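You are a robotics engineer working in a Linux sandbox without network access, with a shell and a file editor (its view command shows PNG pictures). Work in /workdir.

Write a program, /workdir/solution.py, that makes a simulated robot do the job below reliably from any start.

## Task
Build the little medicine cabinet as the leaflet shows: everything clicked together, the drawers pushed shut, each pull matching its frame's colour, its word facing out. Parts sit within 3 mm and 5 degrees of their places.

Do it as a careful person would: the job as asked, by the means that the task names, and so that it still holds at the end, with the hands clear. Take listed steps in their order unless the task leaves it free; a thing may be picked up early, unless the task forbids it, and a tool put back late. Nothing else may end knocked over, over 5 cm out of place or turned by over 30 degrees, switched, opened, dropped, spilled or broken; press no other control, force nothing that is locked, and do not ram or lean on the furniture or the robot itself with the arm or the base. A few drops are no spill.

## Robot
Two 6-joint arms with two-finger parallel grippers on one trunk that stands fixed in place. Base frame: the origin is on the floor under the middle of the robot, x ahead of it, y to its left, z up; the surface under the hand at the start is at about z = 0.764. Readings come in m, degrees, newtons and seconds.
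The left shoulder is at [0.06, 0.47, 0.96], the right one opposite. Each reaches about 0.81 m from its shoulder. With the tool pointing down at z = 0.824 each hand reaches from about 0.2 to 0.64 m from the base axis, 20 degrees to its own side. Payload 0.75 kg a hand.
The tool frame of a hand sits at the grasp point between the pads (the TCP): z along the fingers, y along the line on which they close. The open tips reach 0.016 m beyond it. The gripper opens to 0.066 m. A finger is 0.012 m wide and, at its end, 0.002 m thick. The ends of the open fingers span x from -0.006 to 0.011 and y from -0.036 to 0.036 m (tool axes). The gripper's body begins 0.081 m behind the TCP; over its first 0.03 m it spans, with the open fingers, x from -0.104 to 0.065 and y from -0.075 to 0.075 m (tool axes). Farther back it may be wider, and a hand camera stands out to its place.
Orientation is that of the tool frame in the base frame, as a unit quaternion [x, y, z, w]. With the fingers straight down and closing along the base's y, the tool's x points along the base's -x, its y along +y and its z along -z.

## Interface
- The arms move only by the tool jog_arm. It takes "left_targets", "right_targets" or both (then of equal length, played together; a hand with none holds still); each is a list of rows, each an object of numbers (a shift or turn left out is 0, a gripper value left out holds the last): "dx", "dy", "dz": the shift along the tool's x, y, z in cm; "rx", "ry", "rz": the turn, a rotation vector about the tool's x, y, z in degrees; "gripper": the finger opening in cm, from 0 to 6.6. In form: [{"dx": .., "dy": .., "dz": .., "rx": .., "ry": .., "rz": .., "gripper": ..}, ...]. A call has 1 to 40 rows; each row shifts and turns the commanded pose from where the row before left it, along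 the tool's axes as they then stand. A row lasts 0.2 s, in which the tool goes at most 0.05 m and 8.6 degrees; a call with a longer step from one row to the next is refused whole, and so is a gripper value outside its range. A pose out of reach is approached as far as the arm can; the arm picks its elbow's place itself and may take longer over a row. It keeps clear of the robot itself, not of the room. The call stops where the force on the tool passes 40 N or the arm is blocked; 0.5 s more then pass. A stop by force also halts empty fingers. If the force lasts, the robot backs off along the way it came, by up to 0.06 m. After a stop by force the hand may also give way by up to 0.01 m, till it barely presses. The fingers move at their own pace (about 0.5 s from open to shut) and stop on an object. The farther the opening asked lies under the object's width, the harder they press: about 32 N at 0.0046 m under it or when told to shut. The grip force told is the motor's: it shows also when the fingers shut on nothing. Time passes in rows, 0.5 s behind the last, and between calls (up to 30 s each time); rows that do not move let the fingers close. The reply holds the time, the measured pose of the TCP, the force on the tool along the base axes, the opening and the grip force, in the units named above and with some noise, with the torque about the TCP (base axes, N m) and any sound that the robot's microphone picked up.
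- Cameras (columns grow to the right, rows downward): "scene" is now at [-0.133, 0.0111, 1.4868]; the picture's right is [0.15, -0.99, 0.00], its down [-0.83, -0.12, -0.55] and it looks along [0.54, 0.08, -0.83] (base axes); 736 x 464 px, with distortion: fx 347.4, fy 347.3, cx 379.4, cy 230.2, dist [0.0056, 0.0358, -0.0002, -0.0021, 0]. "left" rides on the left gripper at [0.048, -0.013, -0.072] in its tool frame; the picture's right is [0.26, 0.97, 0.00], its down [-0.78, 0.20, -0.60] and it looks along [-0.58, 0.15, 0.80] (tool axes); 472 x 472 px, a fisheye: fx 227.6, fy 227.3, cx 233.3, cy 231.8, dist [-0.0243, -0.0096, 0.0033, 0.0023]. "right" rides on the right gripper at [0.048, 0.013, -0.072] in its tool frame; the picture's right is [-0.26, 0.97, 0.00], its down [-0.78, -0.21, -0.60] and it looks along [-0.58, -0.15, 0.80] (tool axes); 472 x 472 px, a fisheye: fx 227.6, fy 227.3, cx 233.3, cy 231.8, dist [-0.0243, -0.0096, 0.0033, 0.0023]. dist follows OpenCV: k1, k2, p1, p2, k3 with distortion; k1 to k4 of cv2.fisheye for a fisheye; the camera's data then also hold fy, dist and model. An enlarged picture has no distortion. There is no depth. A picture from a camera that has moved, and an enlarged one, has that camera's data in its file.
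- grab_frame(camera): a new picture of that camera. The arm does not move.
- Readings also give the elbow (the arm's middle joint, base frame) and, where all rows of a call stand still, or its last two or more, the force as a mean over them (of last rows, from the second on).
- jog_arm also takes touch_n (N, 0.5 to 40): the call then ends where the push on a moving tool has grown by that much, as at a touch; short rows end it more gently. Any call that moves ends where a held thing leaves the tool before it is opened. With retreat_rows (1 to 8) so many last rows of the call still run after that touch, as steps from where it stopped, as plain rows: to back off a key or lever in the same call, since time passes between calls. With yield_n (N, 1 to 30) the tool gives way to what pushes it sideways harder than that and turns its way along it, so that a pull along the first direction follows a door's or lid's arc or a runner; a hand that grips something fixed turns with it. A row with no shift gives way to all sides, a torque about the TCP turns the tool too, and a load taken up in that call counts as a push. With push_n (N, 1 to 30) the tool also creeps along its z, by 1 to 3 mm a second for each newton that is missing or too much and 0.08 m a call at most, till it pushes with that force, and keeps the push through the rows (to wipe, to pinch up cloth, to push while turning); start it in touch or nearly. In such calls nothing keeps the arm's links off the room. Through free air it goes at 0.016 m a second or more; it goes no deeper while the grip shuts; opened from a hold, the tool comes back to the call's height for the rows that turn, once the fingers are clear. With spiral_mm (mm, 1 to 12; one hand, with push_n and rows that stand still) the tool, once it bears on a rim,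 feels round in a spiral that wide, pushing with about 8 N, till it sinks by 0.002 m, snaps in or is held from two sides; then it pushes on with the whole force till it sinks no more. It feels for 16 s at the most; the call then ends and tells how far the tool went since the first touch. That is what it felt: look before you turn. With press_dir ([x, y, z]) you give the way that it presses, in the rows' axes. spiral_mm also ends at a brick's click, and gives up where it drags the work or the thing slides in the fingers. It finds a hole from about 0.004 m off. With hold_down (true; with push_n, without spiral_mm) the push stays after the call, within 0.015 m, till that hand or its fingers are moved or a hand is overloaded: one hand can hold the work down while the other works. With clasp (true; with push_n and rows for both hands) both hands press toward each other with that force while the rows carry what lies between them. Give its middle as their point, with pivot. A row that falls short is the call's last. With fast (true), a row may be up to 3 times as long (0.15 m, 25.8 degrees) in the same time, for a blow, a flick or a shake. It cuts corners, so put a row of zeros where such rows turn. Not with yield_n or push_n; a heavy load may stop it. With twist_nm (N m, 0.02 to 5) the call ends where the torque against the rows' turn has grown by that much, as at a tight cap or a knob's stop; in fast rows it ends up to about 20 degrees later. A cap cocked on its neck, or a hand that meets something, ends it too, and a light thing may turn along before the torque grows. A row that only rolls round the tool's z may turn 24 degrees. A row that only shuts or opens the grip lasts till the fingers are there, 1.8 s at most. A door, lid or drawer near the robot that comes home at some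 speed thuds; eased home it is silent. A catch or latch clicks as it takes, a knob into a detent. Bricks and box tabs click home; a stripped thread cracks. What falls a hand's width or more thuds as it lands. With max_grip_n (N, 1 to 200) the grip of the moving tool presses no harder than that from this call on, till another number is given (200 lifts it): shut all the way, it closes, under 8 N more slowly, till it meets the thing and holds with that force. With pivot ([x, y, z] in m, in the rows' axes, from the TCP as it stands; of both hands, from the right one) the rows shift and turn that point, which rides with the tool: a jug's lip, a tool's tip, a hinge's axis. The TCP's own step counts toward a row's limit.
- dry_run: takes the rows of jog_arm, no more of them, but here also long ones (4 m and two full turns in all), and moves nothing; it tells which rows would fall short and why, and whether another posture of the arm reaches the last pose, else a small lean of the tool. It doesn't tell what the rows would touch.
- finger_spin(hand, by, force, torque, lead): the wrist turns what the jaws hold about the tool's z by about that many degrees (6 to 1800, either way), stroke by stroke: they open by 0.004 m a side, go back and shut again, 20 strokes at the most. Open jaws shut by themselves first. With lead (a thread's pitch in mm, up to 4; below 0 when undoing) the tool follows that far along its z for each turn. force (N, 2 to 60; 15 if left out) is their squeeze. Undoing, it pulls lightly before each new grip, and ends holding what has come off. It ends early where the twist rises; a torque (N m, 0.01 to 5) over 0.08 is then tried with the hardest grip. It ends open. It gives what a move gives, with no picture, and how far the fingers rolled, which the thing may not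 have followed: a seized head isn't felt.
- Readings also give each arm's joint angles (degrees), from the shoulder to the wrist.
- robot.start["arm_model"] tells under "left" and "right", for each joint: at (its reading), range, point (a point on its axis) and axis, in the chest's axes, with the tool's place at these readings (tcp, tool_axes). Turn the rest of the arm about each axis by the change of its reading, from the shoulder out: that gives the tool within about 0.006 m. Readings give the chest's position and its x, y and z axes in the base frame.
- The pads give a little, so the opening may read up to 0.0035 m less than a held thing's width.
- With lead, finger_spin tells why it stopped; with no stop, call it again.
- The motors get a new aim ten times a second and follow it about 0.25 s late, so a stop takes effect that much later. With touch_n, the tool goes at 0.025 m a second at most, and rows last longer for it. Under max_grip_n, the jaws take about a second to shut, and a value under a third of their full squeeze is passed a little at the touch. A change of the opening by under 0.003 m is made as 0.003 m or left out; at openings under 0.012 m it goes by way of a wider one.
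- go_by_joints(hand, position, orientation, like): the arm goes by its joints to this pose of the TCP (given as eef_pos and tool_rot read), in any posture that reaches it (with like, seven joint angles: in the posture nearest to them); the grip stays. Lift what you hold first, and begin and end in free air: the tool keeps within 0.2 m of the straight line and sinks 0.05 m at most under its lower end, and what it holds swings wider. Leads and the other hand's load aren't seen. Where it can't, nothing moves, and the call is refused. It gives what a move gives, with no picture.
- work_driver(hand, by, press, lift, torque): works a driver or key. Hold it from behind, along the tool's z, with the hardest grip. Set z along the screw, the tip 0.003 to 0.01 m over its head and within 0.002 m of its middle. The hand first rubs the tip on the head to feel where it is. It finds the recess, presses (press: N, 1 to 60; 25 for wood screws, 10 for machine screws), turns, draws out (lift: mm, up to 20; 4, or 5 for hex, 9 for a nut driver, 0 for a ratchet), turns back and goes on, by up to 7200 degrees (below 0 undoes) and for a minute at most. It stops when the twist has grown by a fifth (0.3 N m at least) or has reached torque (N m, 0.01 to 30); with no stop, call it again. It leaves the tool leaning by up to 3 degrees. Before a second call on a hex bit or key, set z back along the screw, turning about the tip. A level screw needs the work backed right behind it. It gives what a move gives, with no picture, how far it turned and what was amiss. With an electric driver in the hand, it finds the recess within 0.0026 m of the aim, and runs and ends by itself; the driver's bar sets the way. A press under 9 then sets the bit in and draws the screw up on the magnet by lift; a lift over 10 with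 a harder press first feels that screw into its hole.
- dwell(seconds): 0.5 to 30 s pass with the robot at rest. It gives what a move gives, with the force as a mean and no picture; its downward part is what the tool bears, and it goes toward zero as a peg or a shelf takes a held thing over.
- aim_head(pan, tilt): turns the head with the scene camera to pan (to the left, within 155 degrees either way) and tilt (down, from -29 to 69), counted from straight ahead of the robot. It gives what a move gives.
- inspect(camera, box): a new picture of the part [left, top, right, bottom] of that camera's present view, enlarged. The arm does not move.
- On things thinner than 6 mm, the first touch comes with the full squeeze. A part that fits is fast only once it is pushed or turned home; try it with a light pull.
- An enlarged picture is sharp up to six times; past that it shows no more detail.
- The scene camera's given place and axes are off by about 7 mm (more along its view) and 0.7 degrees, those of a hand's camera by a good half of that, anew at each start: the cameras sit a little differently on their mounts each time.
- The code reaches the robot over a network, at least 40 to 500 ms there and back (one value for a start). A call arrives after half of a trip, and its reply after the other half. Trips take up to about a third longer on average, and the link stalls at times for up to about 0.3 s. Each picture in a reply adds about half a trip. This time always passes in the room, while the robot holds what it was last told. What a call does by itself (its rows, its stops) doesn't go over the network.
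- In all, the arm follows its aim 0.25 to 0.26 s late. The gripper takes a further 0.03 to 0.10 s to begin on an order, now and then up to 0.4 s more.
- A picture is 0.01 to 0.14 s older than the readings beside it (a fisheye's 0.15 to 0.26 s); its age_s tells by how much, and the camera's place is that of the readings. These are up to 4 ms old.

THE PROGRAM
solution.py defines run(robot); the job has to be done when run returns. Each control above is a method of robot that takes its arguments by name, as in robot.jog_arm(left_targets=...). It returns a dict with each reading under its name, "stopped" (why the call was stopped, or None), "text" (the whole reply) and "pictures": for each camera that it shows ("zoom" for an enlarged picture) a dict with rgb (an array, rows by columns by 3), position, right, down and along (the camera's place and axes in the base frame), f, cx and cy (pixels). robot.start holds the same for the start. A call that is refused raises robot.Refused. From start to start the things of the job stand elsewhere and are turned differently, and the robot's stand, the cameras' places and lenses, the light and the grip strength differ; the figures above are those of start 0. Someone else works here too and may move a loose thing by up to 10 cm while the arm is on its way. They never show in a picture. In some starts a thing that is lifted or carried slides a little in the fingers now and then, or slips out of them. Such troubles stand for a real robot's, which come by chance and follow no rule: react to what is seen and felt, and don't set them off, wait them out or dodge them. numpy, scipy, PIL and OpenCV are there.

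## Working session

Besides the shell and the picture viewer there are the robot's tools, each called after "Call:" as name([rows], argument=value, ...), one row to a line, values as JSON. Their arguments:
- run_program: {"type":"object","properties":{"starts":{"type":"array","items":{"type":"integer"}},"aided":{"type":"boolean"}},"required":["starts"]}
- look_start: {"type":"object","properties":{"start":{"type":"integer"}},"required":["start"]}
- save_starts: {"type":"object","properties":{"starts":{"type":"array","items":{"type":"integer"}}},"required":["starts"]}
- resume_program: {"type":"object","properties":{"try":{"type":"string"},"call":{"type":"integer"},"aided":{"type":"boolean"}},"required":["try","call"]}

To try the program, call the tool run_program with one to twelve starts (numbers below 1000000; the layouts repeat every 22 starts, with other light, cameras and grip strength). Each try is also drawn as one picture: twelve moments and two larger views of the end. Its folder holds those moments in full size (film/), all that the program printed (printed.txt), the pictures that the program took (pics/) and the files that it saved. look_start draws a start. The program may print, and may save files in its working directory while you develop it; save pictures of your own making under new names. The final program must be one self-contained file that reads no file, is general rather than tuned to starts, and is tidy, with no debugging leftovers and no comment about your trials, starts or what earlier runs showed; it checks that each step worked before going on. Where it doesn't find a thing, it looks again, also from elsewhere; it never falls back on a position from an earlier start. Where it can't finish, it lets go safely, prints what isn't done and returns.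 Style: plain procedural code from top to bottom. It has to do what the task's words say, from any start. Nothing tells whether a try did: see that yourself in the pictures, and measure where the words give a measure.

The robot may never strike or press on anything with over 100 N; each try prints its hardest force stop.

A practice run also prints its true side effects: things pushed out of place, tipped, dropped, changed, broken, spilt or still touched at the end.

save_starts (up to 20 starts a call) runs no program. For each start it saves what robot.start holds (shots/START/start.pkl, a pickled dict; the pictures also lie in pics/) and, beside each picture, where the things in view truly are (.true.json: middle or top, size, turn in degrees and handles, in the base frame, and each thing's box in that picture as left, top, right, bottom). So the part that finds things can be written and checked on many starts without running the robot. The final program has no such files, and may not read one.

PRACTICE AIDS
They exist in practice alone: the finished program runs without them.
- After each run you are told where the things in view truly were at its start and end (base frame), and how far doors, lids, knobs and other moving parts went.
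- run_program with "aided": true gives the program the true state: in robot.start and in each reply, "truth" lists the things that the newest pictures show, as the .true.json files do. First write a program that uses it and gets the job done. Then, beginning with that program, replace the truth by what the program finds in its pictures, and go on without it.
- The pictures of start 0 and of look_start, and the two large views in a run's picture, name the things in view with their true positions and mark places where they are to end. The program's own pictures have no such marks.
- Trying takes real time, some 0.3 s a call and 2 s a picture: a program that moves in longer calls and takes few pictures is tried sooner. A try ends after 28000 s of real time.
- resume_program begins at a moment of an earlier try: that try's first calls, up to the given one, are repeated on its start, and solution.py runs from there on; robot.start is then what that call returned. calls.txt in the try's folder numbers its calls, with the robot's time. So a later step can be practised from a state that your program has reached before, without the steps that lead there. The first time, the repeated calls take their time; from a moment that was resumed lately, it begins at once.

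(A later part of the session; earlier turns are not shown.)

Call:
run_program(starts=[20,21,76,77,78,79,80,81,82,83,84,85], aided=false)

```text
start 20: the program ran to its end; ended at 1556 s after 685 calls; force stops 0; side effects: none; picture: runs/048_start20/film.png
truly, at the start (base frame, m): blue drawer frame middle [0.445, 0.22, 0.801], turned -90.0 degrees; small drawer middle [0.341, 0.515, 0.794], turned -90.0 degrees; small drawer middle [0.34, 0.37, 0.794], turned -90.0 degrees; small drawer middle [0.34, 0.07, 0.794], turned -90.0 degrees; green drawer frame middle [0.505, 0.37, 0.8], turned -90.0 degrees; yellow drawer frame middle [0.505, 0.515, 0.8], turned -90.0 degrees; cabinet top middle [0.505, 0.07, 0.783], turned -90.0 degrees; carrying handle middle [0.54, -0.07, 0.794], turned -90.0 degrees; blue drawer pull middle [0.42, -0.117, 0.781], turned 76.0 degrees; green drawer pull middle [0.321, -0.132, 0.781], turned -111.0 degrees; yellow drawer pull middle [0.342, -0.02, 0.781], turned -149.0 degrees; medicine cabinet kit board middle [0.415, 0.22, 0.768], turned -90.0 degrees; medicine cabinet leaflet middle [0.705, 0.22, 0.897], turned -90.0 degrees; yellow t-shirt middle [0.376, -0.428, 0.775], its own corners (two of the hem, then the upper outer ends) [[0.486, -0.4, 0.777], [0.485, -0.475, 0.772], [0.406, -0.494, 0.773], [0.406, -0.364, 0.775]], the middle of its top edge [0.488, -0.423, 0.773], 29% lying open
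truly, at the end (base frame, m): blue drawer frame middle [0.455, 0.228, 0.801], turned -86.0 degrees; small drawer middle [0.44, 0.228, 0.904], turned -86.0 degrees; small drawer middle [0.44, 0.228, 0.853], turned -86.0 degrees; small drawer middle [0.44, 0.227, 0.803], turned -86.0 degrees; green drawer frame middle [0.455, 0.228, 0.852], turned -86.0 degrees; yellow drawer frame middle [0.455, 0.228, 0.902], turned -86.0 degrees; cabinet top middle [0.455, 0.228, 0.935], turned -86.0 degrees; carrying handle middle [0.455, 0.228, 0.954], turned -86.0 degrees; blue drawer pull middle [0.383, 0.223, 0.797], turned -85.0 degrees; green drawer pull middle [0.383, 0.223, 0.847], turned -84.0 degrees; yellow drawer pull middle [0.383, 0.223, 0.897], turned -85.0 degrees; yellow t-shirt middle [0.376, -0.428, 0.775], its own corners (two of the hem, then the upper outer ends) [[0.486, -0.4, 0.777], [0.485, -0.475, 0.772], [0.406, -0.494, 0.773], [0.406, -0.364, 0.775]], the middle of its top edge [0.488, -0.423, 0.773], 29% lying open; right tool box catch middle [0.638, -0.427, 0.896], turned to 0.0 degrees (shut 0.0, open 100.0); medicine cabinet kit board middle [0.415, 0.22, 0.768], turned -90.0 degrees
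truly, parts that move: right tool box catch turns from 0 (shut) to 100 (open) degrees: 0 at the start, 0 to 0 on the way, 0 at the end
The cabinet is built and its drawers are shut.

start 21: the program ran to its end; ended at 1376 s after 748 calls; force stops 0; side effects: none; picture: runs/048_start21/film.png
truly, at the start (base frame, m): blue drawer frame middle [0.44, 0.185, 0.801], turned -90.0 degrees; small drawer middle [0.334, 0.479, 0.794], turned -90.0 degrees; small drawer middle [0.335, 0.334, 0.794], turned -90.0 degrees; small drawer middle [0.305, 0.014, 0.794], turned -18.0 degrees; green drawer frame middle [0.5, 0.335, 0.8], turned -90.0 degrees; yellow drawer frame middle [0.499, 0.48, 0.8], turned -90.0 degrees; cabinet top middle [0.47, 0.017, 0.783], turned -81.0 degrees; carrying handle middle [0.537, -0.105, 0.794], turned -90.0 degrees; blue drawer pull middle [0.376, -0.121, 0.781], turned 93.0 degrees; green drawer pull middle [0.481, -0.118, 0.781], turned -134.0 degrees; yellow drawer pull middle [0.261, -0.123, 0.781], turned 130.0 degrees; medicine cabinet kit board middle [0.41, 0.185, 0.768], turned -90.0 degrees; medicine cabinet leaflet middle [0.705, 0.17, 0.897], turned -90.0 degrees
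truly, at the end (base frame, m): blue drawer frame middle [0.47, 0.191, 0.801], turned -87.0 degrees; small drawer middle [0.455, 0.19, 0.904], turned -87.0 degrees; small drawer middle [0.455, 0.19, 0.853], turned -87.0 degrees; small drawer middle [0.455, 0.19, 0.803], turned -87.0 degrees; green drawer frame middle [0.47, 0.191, 0.852], turned -87.0 degrees; yellow drawer frame middle [0.47, 0.191, 0.902], turned -87.0 degrees; cabinet top middle [0.47, 0.191, 0.935], turned -87.0 degrees; carrying handle middle [0.47, 0.191, 0.954], turned -87.0 degrees; blue drawer pull middle [0.398, 0.187, 0.797], turned -86.0 degrees; green drawer pull middle [0.398, 0.187, 0.847], turned -86.0 degrees; yellow drawer pull middle [0.398, 0.188, 0.897], turned -85.0 degrees; yellow t-shirt middle [0.377, -0.477, 0.775], its own corners (two of the hem, then the upper outer ends) [[0.486, -0.45, 0.777], [0.485, -0.525, 0.772], [0.406, -0.544, 0.773], [0.406, -0.414, 0.775]], the middle of its top edge [0.488, -0.473, 0.773], 29% lying open; right tool box catch middle [0.638, -0.477, 0.896], turned to 0.0 degrees (shut 0.0, open 100.0); medicine cabinet kit board middle [0.411, 0.185, 0.768], turned -90.0 degrees
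truly, parts that move: right tool box catch turns from 0 (shut) to 100 (open) degrees: 0 at the start, 0 to 0 on the way, 0 at the end
The cabinet is built and its drawers are shut.

start 76: the program ran to its end; ended at 1284 s after 689 calls; force stops 0; side effects: none; picture: runs/048_start76/film.png
truly, at the start (base frame, m): blue drawer frame middle [0.445, 0.12, 0.801], turned -90.0 degrees; small drawer middle [0.34, 0.415, 0.794], turned -90.0 degrees; small drawer middle [0.34, 0.27, 0.794], turned -90.0 degrees; small drawer middle [0.34, -0.03, 0.794], turned -90.0 degrees; green drawer frame middle [0.505, 0.27, 0.8], turned -90.0 degrees; yellow drawer frame middle [0.505, 0.415, 0.8], turned -90.0 degrees; cabinet top middle [0.505, -0.03, 0.783], turned -90.0 degrees; carrying handle middle [0.54, -0.17, 0.794], turned -90.0 degrees; blue drawer pull middle [0.345, -0.141, 0.781], turned -147.0 degrees; green drawer pull middle [0.471, -0.19, 0.781], turned -147.0 degrees; yellow drawer pull middle [0.304, -0.192, 0.781], turned -14.0 degrees; medicine cabinet kit board middle [0.415, 0.12, 0.768], turned -90.0 degrees; medicine cabinet leaflet middle [0.705, 0.12, 0.897], turned -90.0 degrees
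truly, at the end (base frame, m): blue drawer frame middle [0.444, 0.125, 0.801], turned -88.0 degrees; small drawer middle [0.429, 0.126, 0.904], turned -88.0 degrees; small drawer middle [0.429, 0.125, 0.853], turned -88.0 degrees; small drawer middle [0.429, 0.125, 0.803], turned -88.0 degrees; green drawer frame middle [0.444, 0.125, 0.852], turned -88.0 degrees; yellow drawer frame middle [0.444, 0.125, 0.902], turned -88.0 degrees; cabinet top middle [0.444, 0.125, 0.935], turned -88.0 degrees; carrying handle middle [0.444, 0.125, 0.954], turned -88.0 degrees; blue drawer pull middle [0.372, 0.123, 0.797], turned -88.0 degrees; green drawer pull middle [0.371, 0.122, 0.847], turned -86.0 degrees; yellow drawer pull middle [0.372, 0.124, 0.897], turned -87.0 degrees; yellow t-shirt middle [0.377, -0.527, 0.775], its own corners (two of the hem, then the upper outer ends) [[0.486, -0.5, 0.777], [0.485, -0.575, 0.772], [0.406, -0.594, 0.773], [0.406, -0.464, 0.775]], the middle of its top edge [0.488, -0.523, 0.773], 29% lying open; right tool box catch middle [0.638, -0.527, 0.896], turned to 0.0 degrees (shut 0.0, open 100.0)
truly, parts that move: right tool box catch turns from 0 (shut) to 100 (open) degrees: 0 at the start, 0 to 0 on the way, 0 at the end
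Starting the step again: the blue pull is not where it was
The cabinet is built and its drawers are shut.

start 77: the program ran to its end; ended at 1416 s after 677 calls; force stops 0; side effects: none; picture: runs/048_start77/film.png
truly, at the start (base frame, m): blue drawer frame middle [0.445, 0.22, 0.801], turned -90.0 degrees; small drawer middle [0.34, 0.515, 0.794], turned -90.0 degrees; small drawer middle [0.34, 0.37, 0.794], turned -90.0 degrees; small drawer middle [0.334, 0.05, 0.794], turned -131.0 degrees; green drawer frame middle [0.505, 0.37, 0.8], turned -90.0 degrees; yellow drawer frame middle [0.505, 0.515, 0.8], turned -90.0 degrees; cabinet top middle [0.505, 0.07, 0.783], turned -90.0 degrees; carrying handle middle [0.54, -0.07, 0.794], turned -90.0 degrees; blue drawer pull middle [0.408, -0.119, 0.781], turned -85.0 degrees; green drawer pull middle [0.483, -0.133, 0.781], turned -33.0 degrees; yellow drawer pull middle [0.313, -0.138, 0.781], turned 85.0 degrees; medicine cabinet kit board middle [0.415, 0.22, 0.768], turned -90.0 degrees; medicine cabinet leaflet middle [0.707, 0.247, 0.897], turned -91.0 degrees
truly, at the end (base frame, m): blue drawer frame middle [0.453, 0.221, 0.801], turned -87.0 degrees; small drawer middle [0.438, 0.22, 0.904], turned -87.0 degrees; small drawer middle [0.438, 0.221, 0.853], turned -86.0 degrees; small drawer middle [0.438, 0.221, 0.803], turned -87.0 degrees; green drawer frame middle [0.453, 0.221, 0.852], turned -86.0 degrees; yellow drawer frame middle [0.453, 0.221, 0.902], turned -87.0 degrees; cabinet top middle [0.453, 0.221, 0.935], turned -87.0 degrees; carrying handle middle [0.453, 0.221, 0.954], turned -87.0 degrees; blue drawer pull middle [0.381, 0.218, 0.797],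 turned -86.0 degrees; green drawer pull middle [0.381, 0.218, 0.847], turned -86.0 degrees; yellow drawer pull middle [0.381, 0.217, 0.897], turned -86.0 degrees; yellow t-shirt middle [0.377, -0.427, 0.775], its own corners (two of the hem, then the upper outer ends) [[0.486, -0.4, 0.777], [0.485, -0.475, 0.772], [0.406, -0.494, 0.773], [0.406, -0.364, 0.775]], the middle of its top edge [0.488, -0.423, 0.773], 29% lying open; right tool box catch middle [0.638, -0.427, 0.896], turned to 0.0 degrees (shut 0.0, open 100.0); medicine cabinet kit board middle [0.415, 0.22, 0.768], turned -90.0 degrees
truly, parts that move: right tool box catch turns from 0 (shut) to 100 (open) degrees: 0 at the start, 0 to 0 on the way, 0 at the end
The cabinet is built and its drawers are shut.

start 78: the program ran to its end; ended at 1337 s after 710 calls; force stops 0; side effects: none; picture: runs/048_start78/film.png
truly, at the start (base frame, m): blue drawer frame middle [0.445, 0.22, 0.801], turned -90.0 degrees; small drawer middle [0.34, 0.515, 0.794], turned -90.0 degrees; small drawer middle [0.34, 0.37, 0.794], turned -90.0 degrees; small drawer middle [0.329, 0.038, 0.794], turned 176.0 degrees; green drawer frame middle [0.505, 0.37, 0.8], turned -90.0 degrees; yellow drawer frame middle [0.505, 0.515, 0.8], turned -90.0 degrees; cabinet top middle [0.505, 0.07, 0.783], turned -90.0 degrees; carrying handle middle [0.54, -0.07, 0.794], turned -90.0 degrees; blue drawer pull middle [0.428, -0.025, 0.781], turned -4.0 degrees; green drawer pull middle [0.421, -0.07, 0.781], turned 38.0 degrees; yellow drawer pull middle [0.31, -0.111, 0.781], turned -23.0 degrees; yellow t-shirt middle [0.377, -0.427, 0.775], its own corners (two of the hem, then the upper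 outer ends) [[0.486, -0.4, 0.777], [0.485, -0.475, 0.772], [0.406, -0.494, 0.773], [0.406, -0.364, 0.775]], the middle of its top edge [0.488, -0.423, 0.773], 29% lying open; medicine cabinet kit board middle [0.415, 0.22, 0.768], turned -90.0 degrees; right tool box catch middle [0.638, -0.427, 0.896], turned to 0.0 degrees (shut 0.0, open 100.0); tool box lid middle [0.75, -0.537, 0.93], turned to -0.0 degrees (shut 0.0, open 105.0); tool box middle [0.75, -0.54, 0.825], turned -180.0 degrees
truly, at the end (base frame, m): blue drawer frame middle [0.466, 0.228, 0.801], turned -89.0 degrees; small drawer middle [0.451, 0.228, 0.904], turned -89.0 degrees; small drawer middle [0.451, 0.228, 0.853], turned -89.0 degrees; small drawer middle [0.451, 0.228, 0.803], turned -89.0 degrees; green drawer frame middle [0.466, 0.228, 0.852], turned -89.0 degrees; yellow drawer frame middle [0.466, 0.228, 0.902], turned -89.0 degrees; cabinet top middle [0.466, 0.228, 0.935], turned -89.0 degrees; carrying handle middle [0.466, 0.228, 0.954], turned -89.0 degrees; blue drawer pull middle [0.394, 0.227, 0.797], turned -88.0 degrees; green drawer pull middle [0.394, 0.227, 0.847], turned -88.0 degrees; yellow drawer pull middle [0.394, 0.227, 0.897], turned -88.0 degrees; yellow t-shirt middle [0.377, -0.427, 0.775], its own corners (two of the hem, then the upper outer ends) [[0.486, -0.4, 0.777], [0.485, -0.475, 0.772], [0.406, -0.494, 0.773], [0.406, -0.364, 0.775]], the middle of its top edge [0.488, -0.423, 0.773], 29% lying open; right tool box catch middle [0.638, -0.427, 0.896], turned to 0.0 degrees (shut 0.0, open 100.0); medicine cabinet kit board middle [0.415, 0.22, 0.768], turned -90.0 degrees
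truly, parts that move: right tool box catch turns from 0 (shut) to 100 (open) degrees: 0 at the start, 0 to 0 on the way, 0 at the end; tool box lid turns from 0 (shut) to 105 (open) degrees: -0 at the start, -0 to -0 on the way, -0 at the end
The cabinet is built and its drawers are shut.

start 79: the program ran to its end; ended at 1284 s after 672 calls; force stops 0; side effects: none; picture: runs/048_start79/film.png
truly, at the start (base frame, m): blue drawer frame middle [0.437, 0.217, 0.801], turned -90.0 degrees; small drawer middle [0.332, 0.512, 0.794], turned -90.0 degrees; small drawer middle [0.332, 0.367, 0.794], turned -90.0 degrees; small drawer middle [0.332, 0.067, 0.794], turned -90.0 degrees; green drawer frame middle [0.497, 0.367, 0.8], turned -90.0 degrees; yellow drawer frame middle [0.497, 0.512, 0.8], turned -90.0 degrees; cabinet top middle [0.497, 0.067, 0.783], turned -90.0 degrees; carrying handle middle [0.532, -0.073, 0.794], turned -90.0 degrees; blue drawer pull middle [0.267, -0.033, 0.781], turned -38.0 degrees; green drawer pull middle [0.413, -0.115, 0.781], turned 140.0 degrees; yellow drawer pull middle [0.349, -0.096, 0.781], turned 77.0 degrees; medicine cabinet kit board middle [0.407, 0.217, 0.768], turned -90.0 degrees; medicine cabinet leaflet middle [0.702, 0.208, 0.897], turned -88.0 degrees
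truly, at the end (base frame, m): blue drawer frame middle [0.441, 0.22, 0.801], turned -88.0 degrees; small drawer middle [0.426, 0.22, 0.904], turned -88.0 degrees; small drawer middle [0.426, 0.22, 0.853], turned -88.0 degrees; small drawer middle [0.426, 0.22, 0.803], turned -88.0 degrees; green drawer frame middle [0.441, 0.22, 0.852], turned -88.0 degrees; yellow drawer frame middle [0.441, 0.22, 0.902], turned -88.0 degrees; cabinet top middle [0.441, 0.22, 0.935], turned -88.0 degrees; carrying handle middle [0.441, 0.22, 0.954], turned -88.0 degrees; blue drawer pull middle [0.368, 0.218, 0.797], turned -88.0 degrees; green drawer pull middle [0.369, 0.219, 0.847], turned -87.0 degrees; yellow drawer pull middle [0.369, 0.219, 0.897], turned -87.0 degrees; yellow t-shirt middle [0.376, -0.428, 0.775], its own corners (two of the hem, then the upper outer ends) [[0.486, -0.4, 0.777], [0.485, -0.475, 0.772], [0.406, -0.494, 0.773], [0.406, -0.364, 0.775]], the middle of its top edge [0.488, -0.423, 0.773], 29% lying open; right tool box catch middle [0.638, -0.427, 0.896], turned to 0.0 degrees (shut 0.0, open 100.0); medicine cabinet kit board middle [0.407, 0.217, 0.768], turned -90.0 degrees
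truly, parts that move: right tool box catch turns from 0 (shut) to 100 (open) degrees: 0 at the start, 0 to 0 on the way, 0 at the end
The cabinet is built and its drawers are shut.

start 80: the program ran to its end; ended at 1355 s after 709 calls; force stops 0; side effects: none; picture: runs/048_start80/film.png
truly, at the start (base frame, m): blue drawer frame middle [0.445, 0.12, 0.801], turned -90.0 degrees; small drawer middle [0.34, 0.415, 0.794], turned -90.0 degrees; small drawer middle [0.34, 0.27, 0.794], turned -90.0 degrees; small drawer middle [0.34, -0.03, 0.794], turned -90.0 degrees; green drawer frame middle [0.505, 0.27, 0.8], turned -90.0 degrees; yellow drawer frame middle [0.505, 0.415, 0.8], turned -90.0 degrees; cabinet top middle [0.505, -0.03, 0.783], turned -90.0 degrees; carrying handle middle [0.54, -0.17, 0.794], turned -90.0 degrees; blue drawer pull middle [0.267, -0.125, 0.781], turned 62.0 degrees; green drawer pull middle [0.491, -0.138, 0.781], turned -123.0 degrees; yellow drawer pull middle [0.503, -0.201, 0.781], turned -91.0 degrees; medicine cabinet kit board middle [0.415, 0.12, 0.768], turned -90.0 degrees
truly, at the end (base frame, m): blue drawer frame middle [0.449, 0.128, 0.801], turned -87.0 degrees; small drawer middle [0.435, 0.128, 0.904], turned -87.0 degrees; small drawer middle [0.435, 0.128, 0.853], turned -87.0 degrees; small drawer middle [0.435, 0.127, 0.803], turned -87.0 degrees; green drawer frame middle [0.449, 0.128, 0.852], turned -87.0 degrees; yellow drawer frame middle [0.449, 0.128, 0.902], turned -87.0 degrees; cabinet top middle [0.449, 0.128, 0.935], turned -87.0 degrees; carrying handle middle [0.449, 0.128, 0.954], turned -87.0 degrees; blue drawer pull middle [0.378, 0.124, 0.797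], turned -86.0 degrees; green drawer pull middle [0.378, 0.124, 0.847], turned -86.0 degrees; yellow drawer pull middle [0.378, 0.125, 0.897], turned -86.0 degrees; yellow t-shirt middle [0.376, -0.528, 0.775], its own corners (two of the hem, then the upper outer ends) [[0.486, -0.5, 0.777], [0.485, -0.575, 0.772], [0.406, -0.594, 0.773], [0.406, -0.464, 0.775]], the middle of its top edge [0.488, -0.523, 0.773], 29% lying open; right tool box catch middle [0.638, -0.527, 0.896], turned to 0.0 degrees (shut 0.0, open 100.0)
truly, parts that move: right tool box catch turns from 0 (shut) to 100 (open) degrees: 0 at the start, 0 to 0 on the way, 0 at the end
The cabinet is built and its drawers are shut.

start 81: the program ran to its end; ended at 1390 s after 726 calls; force stops 0; side effects: none; picture: runs/048_start81/film.png
truly, at the start (base frame, m): blue drawer frame middle [0.445, 0.12, 0.801], turned -90.0 degrees; small drawer middle [0.34, 0.415, 0.794], turned -90.0 degrees; small drawer middle [0.34, 0.27, 0.794], turned -90.0 degrees; small drawer middle [0.34, -0.03, 0.794], turned -90.0 degrees; green drawer frame middle [0.505, 0.27, 0.8], turned -90.0 degrees; yellow drawer frame middle [0.505, 0.415, 0.8], turned -90.0 degrees; cabinet top middle [0.504, -0.053, 0.783], turned -86.0 degrees; carrying handle middle [0.54, -0.17, 0.794], turned -90.0 degrees; blue drawer pull middle [0.395, -0.138, 0.781], turned 119.0 degrees; green drawer pull middle [0.49, -0.168, 0.781], turned 23.0 degrees; yellow drawer pull middle [0.371, -0.224, 0.781], turned 140.0 degrees; medicine cabinet kit board middle [0.415, 0.12, 0.768], turned -90.0 degrees; medicine cabinet leaflet middle [0.706, 0.136, 0.897], turned -92.0 degrees
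truly, at the end (base frame, m): blue drawer frame middle [0.442, 0.125, 0.801], turned -88.0 degrees; small drawer middle [0.427, 0.126, 0.904], turned -88.0 degrees; small drawer middle [0.427, 0.125, 0.853], turned -88.0 degrees; small drawer middle [0.427, 0.125, 0.803], turned -88.0 degrees; green drawer frame middle [0.442, 0.125, 0.852], turned -88.0 degrees; yellow drawer frame middle [0.442, 0.125, 0.902], turned -88.0 degrees; cabinet top middle [0.442, 0.125, 0.935], turned -88.0 degrees; carrying handle middle [0.442, 0.125, 0.954], turned -88.0 degrees; blue drawer pull middle [0.369, 0.123, 0.797], turned -87.0 degrees; green drawer pull middle [0.37, 0.124, 0.847], turned -88.0 degrees; yellow drawer pull middle [0.37, 0.124, 0.897], turned -87.0 degrees; yellow t-shirt middle [0.376, -0.528, 0.775], its own corners (two of the hem, then the upper outer ends) [[0.486, -0.5, 0.777], [0.485, -0.575, 0.772], [0.406, -0.594, 0.773], [0.406, -0.464, 0.775]], the middle of its top edge [0.488, -0.523, 0.773], 29% lying open; right tool box catch middle [0.638, -0.527, 0.896], turned to 0.0 degrees (shut 0.0, open 100.0)
truly, parts that move: right tool box catch turns from 0 (shut) to 100 (open) degrees: 0 at the start, 0 to 0 on the way, 0 at the end
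Starting the step again: the top is not where it was
Starting the step again: the blue pull is not where it was set down
Starting the step again: the blue pull is not where it was
The cabinet is built and its drawers are shut.

start 82: the program ran to its end; ended at 1411 s after 713 calls; force stops 0; side effects: none; picture: runs/048_start82/film.png
truly, at the start (base frame, m): blue drawer frame middle [0.445, 0.22, 0.801], turned -90.0 degrees; small drawer middle [0.341, 0.515, 0.794], turned -90.0 degrees; small drawer middle [0.34, 0.37, 0.794], turned -90.0 degrees; small drawer middle [0.357, 0.075, 0.794], turned -94.0 degrees; green drawer frame middle [0.505, 0.37, 0.8], turned -90.0 degrees; yellow drawer frame middle [0.505, 0.515, 0.8], turned -90.0 degrees; cabinet top middle [0.505, 0.07, 0.783], turned -90.0 degrees; carrying handle middle [0.54, -0.07, 0.794], turned -90.0 degrees; blue drawer pull middle [0.277, -0.058, 0.781], turned -157.0 degrees; green drawer pull middle [0.502, -0.057, 0.781], turned -66.0 degrees; yellow drawer pull middle [0.358, -0.088, 0.781], turned 102.0 degrees; yellow t-shirt middle [0.376, -0.428, 0.775], its own corners (two of the hem, then the upper outer ends) [[0.486, -0.4, 0.777], [0.485, -0.475, 0.772], [0.406, -0.494, 0.773], [0.406, -0.364, 0.775]], the middle of its top edge [0.488, -0.423, 0.773], 29% lying open; medicine cabinet kit board middle [0.415, 0.22, 0.768], turned -90.0 degrees; right tool box catch middle [0.638, -0.427, 0.896], turned to 0.0 degrees (shut 0.0, open 100.0); tool box lid middle [0.75, -0.537, 0.93], turned to -0.0 degrees (shut 0.0, open 105.0); medicine cabinet leaflet middle [0.705, 0.22, 0.897], turned -90.0 degrees
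truly, at the end (base frame, m): blue drawer frame middle [0.457, 0.229, 0.801], turned -88.0 degrees; small drawer middle [0.443, 0.23, 0.904], turned -88.0 degrees; small drawer middle [0.443, 0.23, 0.853], turned -88.0 degrees; small drawer middle [0.443, 0.229, 0.803], turned -88.0 degrees; green drawer frame middle [0.457, 0.229, 0.852], turned -88.0 degrees; yellow drawer frame middle [0.457, 0.229, 0.902], turned -88.0 degrees; cabinet top middle [0.457, 0.229, 0.935], turned 92.0 degrees; carrying handle middle [0.457, 0.229, 0.954], turned -88.0 degrees; blue drawer pull middle [0.385, 0.227, 0.797], turned -88.0 degrees; green drawer pull middle [0.385, 0.228, 0.847], turned -88.0 degrees; yellow drawer pull middle [0.385, 0.228, 0.897], turned -87.0 degrees; yellow t-shirt middle [0.376, -0.428, 0.775], its own corners (two of the hem, then the upper outer ends) [[0.486, -0.4, 0.777], [0.485, -0.475, 0.772], [0.406, -0.494, 0.773], [0.406, -0.364, 0.775]], the middle of its top edge [0.488, -0.423, 0.773], 29% lying open; right tool box catch middle [0.638, -0.427, 0.896], turned to 0.0 degrees (shut 0.0, open 100.0); medicine cabinet kit board middle [0.415, 0.22, 0.768], turned -90.0 degrees
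truly, parts that move: right tool box catch turns from 0 (shut) to 100 (open) degrees: 0 at the start, 0 to 0 on the way, 0 at the end; tool box lid turns from 0 (shut) to 105 (open) degrees: -0 at the start, -0 to -0 on the way, -0 at the end
Starting the step again: the green pull is not where it was
The cabinet is built and its drawers are shut.

start 83: the program ran to its end; ended at 1434 s after 740 calls; force stops 0; side effects: none; picture: runs/048_start83/film.png
truly, at the start (base frame, m): blue drawer frame middle [0.445, 0.22, 0.801], turned -90.0 degrees; small drawer middle [0.341, 0.515, 0.794], turned -90.0 degrees; small drawer middle [0.34, 0.37, 0.794], turned -90.0 degrees; small drawer middle [0.34, 0.07, 0.794], turned -90.0 degrees; green drawer frame middle [0.505, 0.37, 0.8], turned -90.0 degrees; yellow drawer frame middle [0.505, 0.515, 0.8], turned -90.0 degrees; cabinet top middle [0.505, 0.07, 0.783], turned -90.0 degrees; carrying handle middle [0.54, -0.07, 0.794], turned -90.0 degrees; blue drawer pull middle [0.464, -0.054, 0.781], turned 123.0 degrees; green drawer pull middle [0.445, -0.12, 0.781], turned 22.0 degrees; yellow drawer pull middle [0.306, -0.032, 0.781], turned 52.0 degrees; yellow t-shirt middle [0.376, -0.428, 0.775], its own corners (two of the hem, then the upper outer ends) [[0.486, -0.4, 0.777], [0.485, -0.475, 0.772], [0.406, -0.494, 0.773], [0.406, -0.364, 0.775]], the middle of its top edge [0.488, -0.423, 0.773], 29% lying open; right tool box catch middle [0.638, -0.427, 0.896], turned to 0.0 degrees (shut 0.0, open 100.0); medicine cabinet kit board middle [0.415, 0.22, 0.768], turned -90.0 degrees; tool box lid middle [0.75, -0.537, 0.93], turned to -0.0 degrees (shut 0.0, open 105.0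); tool box middle [0.75, -0.54, 0.825], turned 180.0 degrees
truly, at the end (base frame, m): blue drawer frame middle [0.458, 0.227, 0.801], turned -87.0 degrees; small drawer middle [0.443, 0.227, 0.904], turned -87.0 degrees; small drawer middle [0.443, 0.227, 0.853], turned -87.0 degrees; small drawer middle [0.443, 0.226, 0.803], turned -87.0 degrees; green drawer frame middle [0.458, 0.227, 0.852], turned -87.0 degrees; yellow drawer frame middle [0.458, 0.227, 0.902], turned -87.0 degrees; cabinet top middle [0.458, 0.227, 0.935], turned -87.0 degrees; carrying handle middle [0.458, 0.227, 0.954], turned -87.0 degrees; blue drawer pull middle [0.386, 0.224, 0.797], turned -87.0 degrees; green drawer pull middle [0.386, 0.224, 0.847], turned -86.0 degrees; yellow drawer pull middle [0.386, 0.224, 0.897], turned -86.0 degrees; yellow t-shirt middle [0.376, -0.428, 0.775], its own corners (two of the hem, then the upper outer ends) [[0.486, -0.4, 0.777], [0.485, -0.475, 0.772], [0.406, -0.494, 0.773], [0.406, -0.364, 0.775]], the middle of its top edge [0.488, -0.423, 0.773], 29% lying open; right tool box catch middle [0.638, -0.427, 0.896], turned to 0.0 degrees (shut 0.0, open 100.0); medicine cabinet kit board middle [0.415, 0.22, 0.768], turned -90.0 degrees
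truly, parts that move: right tool box catch turns from 0 (shut) to 100 (open) degrees: 0 at the start, 0 to 0 on the way, 0 at the end; tool box lid turns from 0 (shut) to 105 (open) degrees: -0 at the start, -0 to -0 on the way, -0 at the end
The cabinet is built and its drawers are shut.

start 84: the program ran to its end; ended at 1740 s after 771 calls; force stops 0; side effects: none; picture: runs/048_start84/film.png
truly, at the start (base frame, m): blue drawer frame middle [0.442, 0.224, 0.801], turned -90.0 degrees; small drawer middle [0.338, 0.519, 0.794], turned -90.0 degrees; small drawer middle [0.338, 0.374, 0.794], turned -90.0 degrees; small drawer middle [0.333, 0.05, 0.794], turned 123.0 degrees; green drawer frame middle [0.502, 0.373, 0.8], turned -90.0 degrees; yellow drawer frame middle [0.503, 0.518, 0.8], turned -90.0 degrees; cabinet top middle [0.502, 0.073, 0.783], turned -90.0 degrees; carrying handle middle [0.536, -0.067, 0.794], turned -90.0 degrees; blue drawer pull middle [0.435, -0.126, 0.781], turned 169.0 degrees; green drawer pull middle [0.375, -0.131, 0.781], turned -117.0 degrees; yellow drawer pull middle [0.306, -0.093, 0.781], turned -139.0 degrees; medicine cabinet kit board middle [0.412, 0.224, 0.768], turned -90.0 degrees
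truly, at the end (base frame, m): blue drawer frame middle [0.474, 0.225, 0.801], turned -86.0 degrees; small drawer middle [0.459, 0.225, 0.904], turned -86.0 degrees; small drawer middle [0.459, 0.225, 0.853], turned -86.0 degrees; small drawer middle [0.459, 0.225, 0.803], turned -86.0 degrees; green drawer frame middle [0.474, 0.225, 0.852], turned -86.0 degrees; yellow drawer frame middle [0.474, 0.225, 0.902], turned -86.0 degrees; cabinet top middle [0.474, 0.225, 0.935], turned -86.0 degrees; carrying handle middle [0.474, 0.225, 0.954], turned -87.0 degrees; blue drawer pull middle [0.402, 0.222, 0.797], turned -86.0 degrees; green drawer pull middle [0.402, 0.221, 0.847], turned -86.0 degrees; yellow drawer pull middle [0.402, 0.221, 0.897], turned -86.0 degrees; yellow t-shirt middle [0.376, -0.428, 0.775], its own corners (two of the hem, then the upper outer ends) [[0.486, -0.4, 0.777], [0.485, -0.475, 0.772], [0.406, -0.494, 0.773], [0.406, -0.364, 0.775]], the middle of its top edge [0.488, -0.423, 0.773], 29% lying open; right tool box catch middle [0.638, -0.427, 0.896], turned to 0.0 degrees (shut 0.0, open 100.0); medicine cabinet kit board middle [0.412, 0.224, 0.768], turned -90.0 degrees
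truly, parts that move: right tool box catch turns from 0 (shut) to 100 (open) degrees: 0 at the start, 0 to 0 on the way, 0 at the end
The cabinet is built and its drawers are shut.

start 85: the program ran to its end; ended at 1333 s after 718 calls; force stops 0; side effects: none; picture: runs/048_start85/film.png
truly, at the start (base frame, m): blue drawer frame middle [0.445, 0.22, 0.801], turned -90.0 degrees; small drawer middle [0.34, 0.515, 0.794], turned -90.0 degrees; small drawer middle [0.34, 0.37, 0.794], turned -90.0 degrees; small drawer middle [0.34, 0.07, 0.794], turned -90.0 degrees; green drawer frame middle [0.505, 0.37, 0.8], turned -90.0 degrees; yellow drawer frame middle [0.505, 0.515, 0.8], turned -90.0 degrees; cabinet top middle [0.505, 0.07, 0.783], turned -90.0 degrees; carrying handle middle [0.54, -0.07, 0.794], turned -90.0 degrees; blue drawer pull middle [0.388, -0.129, 0.781], turned 76.0 degrees; green drawer pull middle [0.261, -0.112, 0.781], turned 75.0 degrees; yellow drawer pull middle [0.283, -0.029, 0.781], turned 2.0 degrees; medicine cabinet kit board middle [0.415, 0.22, 0.768], turned -90.0 degrees; medicine cabinet leaflet middle [0.704, 0.216, 0.897], turned -89.0 degrees
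truly, at the end (base frame, m): blue drawer frame middle [0.464, 0.23, 0.801], turned -89.0 degrees; small drawer middle [0.449, 0.23, 0.904], turned -89.0 degrees; small drawer middle [0.449, 0.231, 0.853], turned -89.0 degrees; small drawer middle [0.449, 0.23, 0.803], turned -89.0 degrees; green drawer frame middle [0.464, 0.23, 0.852], turned -89.0 degrees; yellow drawer frame middle [0.464, 0.23, 0.902], turned -89.0 degrees; cabinet top middle [0.464, 0.23, 0.935], turned -89.0 degrees; carrying handle middle [0.464, 0.23, 0.954], turned -89.0 degrees; blue drawer pull middle [0.392, 0.23, 0.797], turned -89.0 degrees; green drawer pull middle [0.392, 0.23, 0.847], turned -88.0 degrees; yellow drawer pull middle [0.392, 0.229, 0.897], turned -88.0 degrees; yellow t-shirt middle [0.377, -0.427, 0.775], its own corners (two of the hem, then the upper outer ends) [[0.486, -0.4, 0.777], [0.485, -0.475, 0.772], [0.406, -0.494, 0.773], [0.406, -0.364, 0.775]], the middle of its top edge [0.488, -0.423, 0.773], 29% lying open; right tool box catch middle [0.638, -0.427, 0.896], turned to 0.0 degrees (shut 0.0, open 100.0); medicine cabinet kit board middle [0.415, 0.22, 0.768], turned -90.0 degrees
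truly, parts that move: right tool box catch turns from 0 (shut) to 100 (open) degrees: 0 at the start, 0 to 0 on the way, 0 at the end
Starting the step again: the yellow frame is not seen in the fingers
Starting the step again: the left arm was stopped: stopped in row 6 (left hand): the held thing left the tool; the commanded pose is now the measured one
The cabinet is built and its drawers are shut.
```

View /workdir/runs/048_start85/film.png

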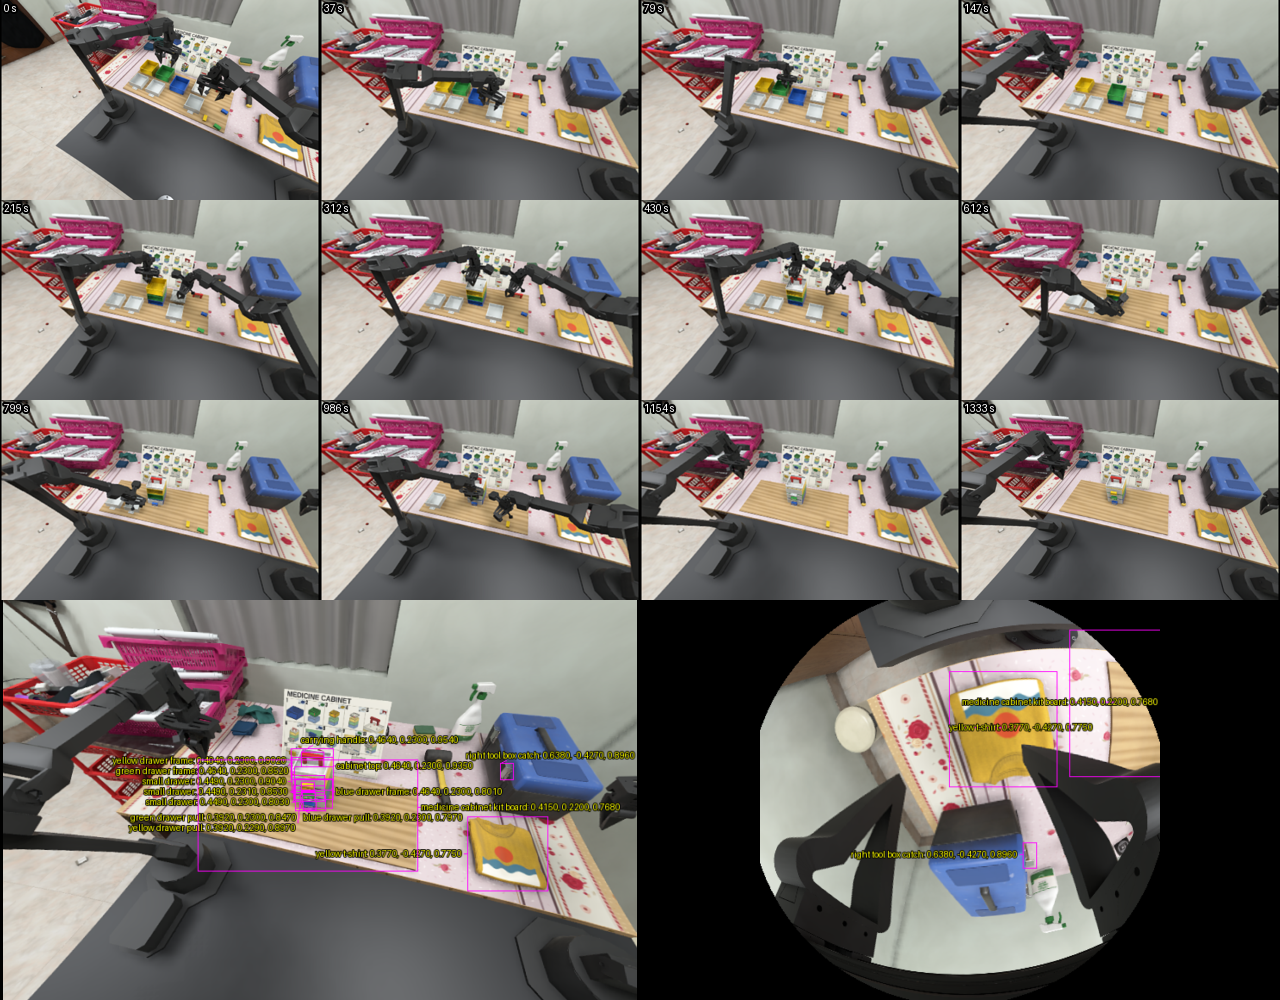

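```bash
cd /workdir; cmp solution.py out/final_v1.py && echo same; ls runs/048_start85/pics | wc -l; ls runs/048_start85/pics | tail -3; python3 - <<'E'
import glob,cv2,numpy as np
ims=[]
for s in (20,21,76,77,78,79,80,81,82,83,84,85):
    f=sorted(glob.glob(f'/workdir/runs/048_start{s}/pics/*.png')+glob.glob(f'/workdir/runs/048_start{s}/pics/*.jpg'),key=lambda f:int(f.split('/')[-1].split('_')[0]))[-1]
    im=cv2.imread(f);h,w=im.shape[:2];im=im[:,w//2-200:w//2+200].copy();cv2.putText(im,str(s),(5,25),0,0.9,(0,255,255),2);ims.append(im)
cv2.imwrite('/workdir/out/ends.png',cv2.resize(np.vstack([np.hstack(ims[k:k+4]) for k in (0,4,8)]),None,fx=0.9,fy=0.9))
E
grep -v "jog_arm$\|inspect$\|grab_frame$" runs/048_start85/calls.txt | head
```

```text
same
610
774_zoom.png
775_zoom.json
775_zoom.png
3 9.7 s aim_head
```

View /workdir/out/ends.png

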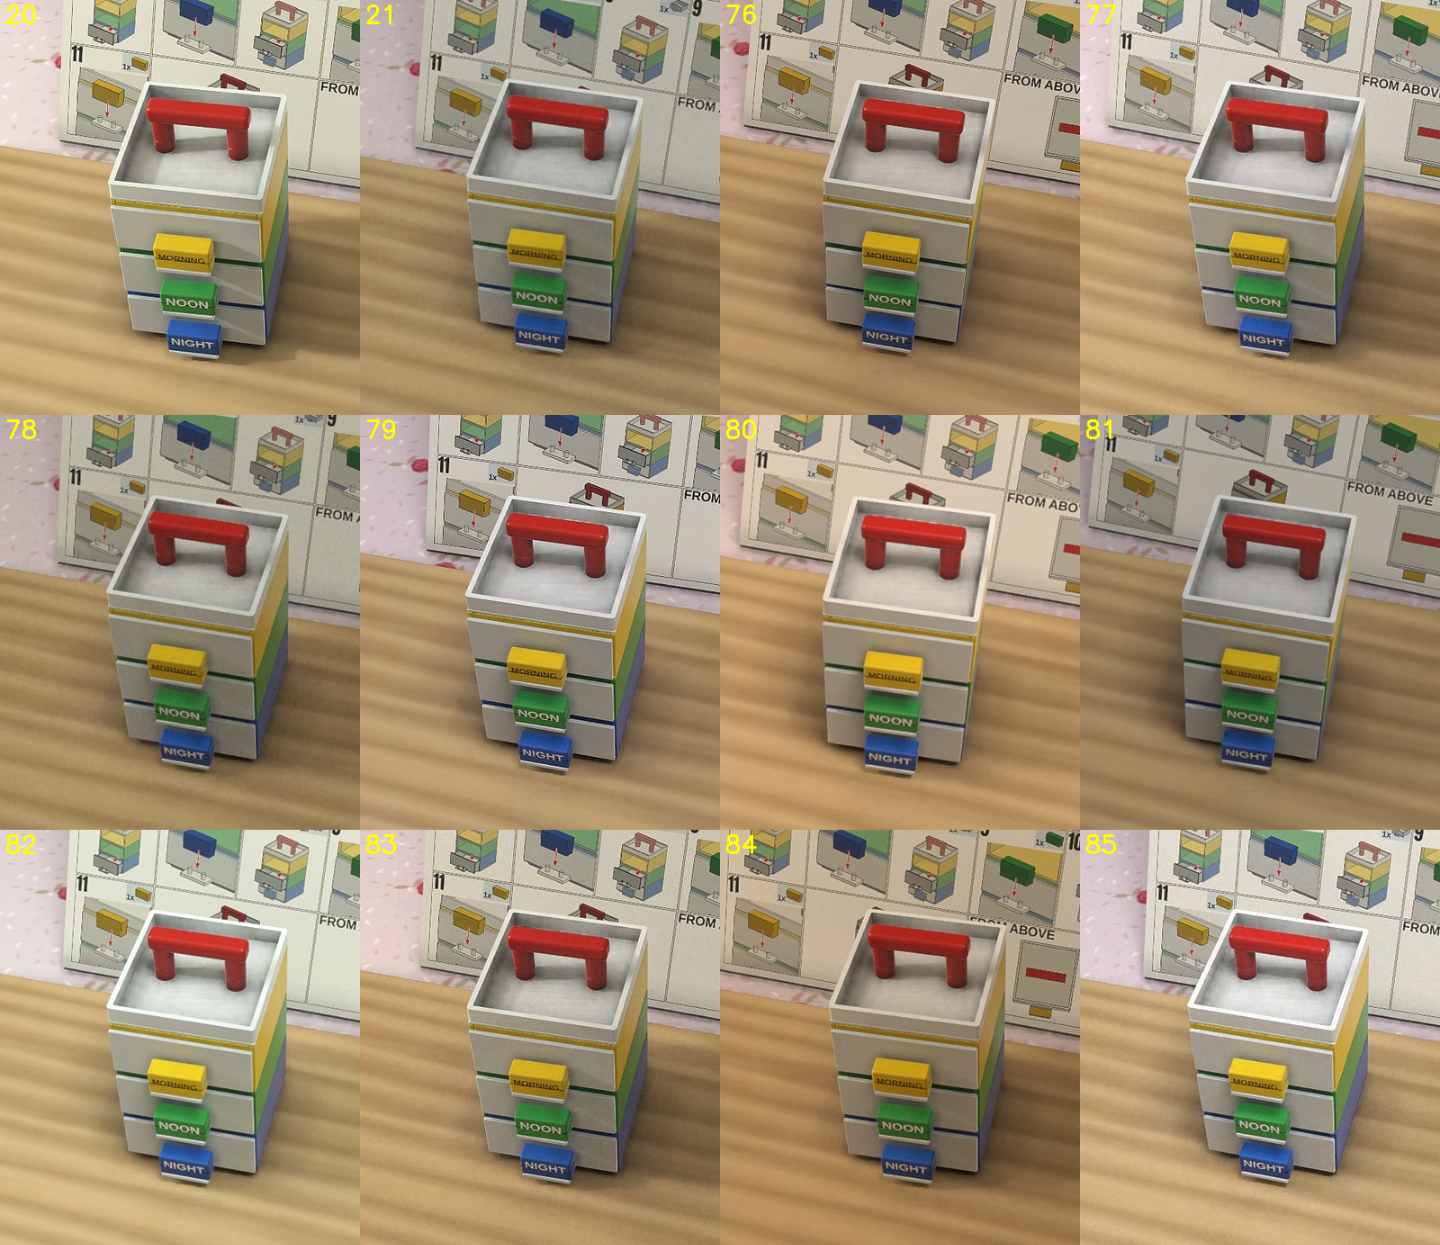

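```bash
cd /workdir && cat runs/048_start85/printed.txt | cut -c1-200; python3 - <<'E'
import glob,cv2,numpy as np,json,re
run='/workdir/runs/048_start85'
calls=[l.split() for l in open(run+'/calls.txt') if l[0].isdigit()]
print([(c[0],c[1],c[3][:4]) for c in calls if 140<float(c[1])<215])
fs=sorted(glob.glob(run+'/pics/*.png'),key=lambda f:int(f.split('/')[-1].split('_')[0]))
print([f.split('/')[-1] for f in fs[36:66]])
ims=[]
for f in fs[38:62]:
    im=cv2.imread(f);h,w=im.shape[:2];k=300/max(h,w);im=cv2.resize(im,None,fx=k,fy=k);b=np.zeros((300,300,3),np.uint8);b[:im.shape[0],:im.shape[1]]=im[:300,:300]
    cv2.putText(b,f.split('/')[-1][:-4],(3,16),0,0.55,(0,0,255),2);ims.append(b)
cv2.imwrite('/workdir/out/s85.png',np.vstack([np.hstack(ims[k:k+6]) for k in range(0,24,6)]))
E
```

```text
Starting the step again: the yellow frame is not seen in the fingers
Starting the step again: the left arm was stopped: stopped in row 6 (left hand): the held thing left the tool; the commanded pose is now the measured one
The cabinet is built and its drawers are shut.
[('81', '140.2', 'jog_'), ('82', '142.8', 'jog_'), ('83', '147.2', 'jog_'), ('84', '147.3', 'insp'), ('85', '147.5', 'insp'), ('86', '152.1', 'jog_'), ('87', '153.0', 'jog_'), ('88', '153.1', 'grab'), ('89', '153.3', 'insp'), ('90', '155.5', 'jog_'), ('91', '157.7', 'jog_'), ('92', '159.3', 'jog_'), ('93', '160.3', 'jog_'), ('94', '162.2', 'jog_'), ('95', '162.3', 'grab'), ('96', '166.9', 'jog_'), ('97', '167.0', 'insp'), ('98', '167.2', 'insp'), ('99', '171.7', 'jog_'), ('100', '171.8', 'grab'), ('101', '174.5', 'jog_'), ('102', '176.1', 'jog_'), ('103', '177.1', 'jog_'), ('104', '180.0', 'jog_'), ('105', '180.1', 'insp'), ('106', '184.3', 'jog_'), ('107', '184.4', 'insp'), ('108', '184.6', 'insp'), ('109', '189.0',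 'jog_'), ('110', '189.8', 'jog_'), ('111', '189.9', 'grab'), ('112', '190.1', 'insp'), ('113', '192.3', 'jog_'), ('114', '194.5', 'jog_'), ('115', '195.4', 'jog_'), ('116', '197.4', 'jog_'), ('117', '197.5', 'grab'), ('118', '203.0', 'jog_'), ('119', '203.1', 'grab'), ('120', '203.4', 'grab'), ('121', '209.9', 'jog_'), ('122', '210.0', 'grab'), ('123', '210.5', 'insp'), ('124', '210.9', 'insp'), ('125', '211.0', 'insp'), ('126', '213.3', 'jog_')]
['066_zoom.png', '067_zoom.png', '068_zoom.png', '071_zoom.png', '072_zoom.png', '080_zoom.png', '081_zoom.png', '084_zoom.png', '089_left.png', '090_zoom.png', '103_zoom.png', '104_zoom.png', '107_left.png', '108_zoom.png', '115_left.png', '118_zoom.png', '119_zoom.png', '121_left.png', '127_zoom.png', '129_zoom.png', '130_zoom.png', '134_left.png', '135_zoom.png', '140_left.png', '143_left.png', '144_left.png', '146_right.png', '147_zoom.png', '148_zoom.png', '149_zoom.png']
```

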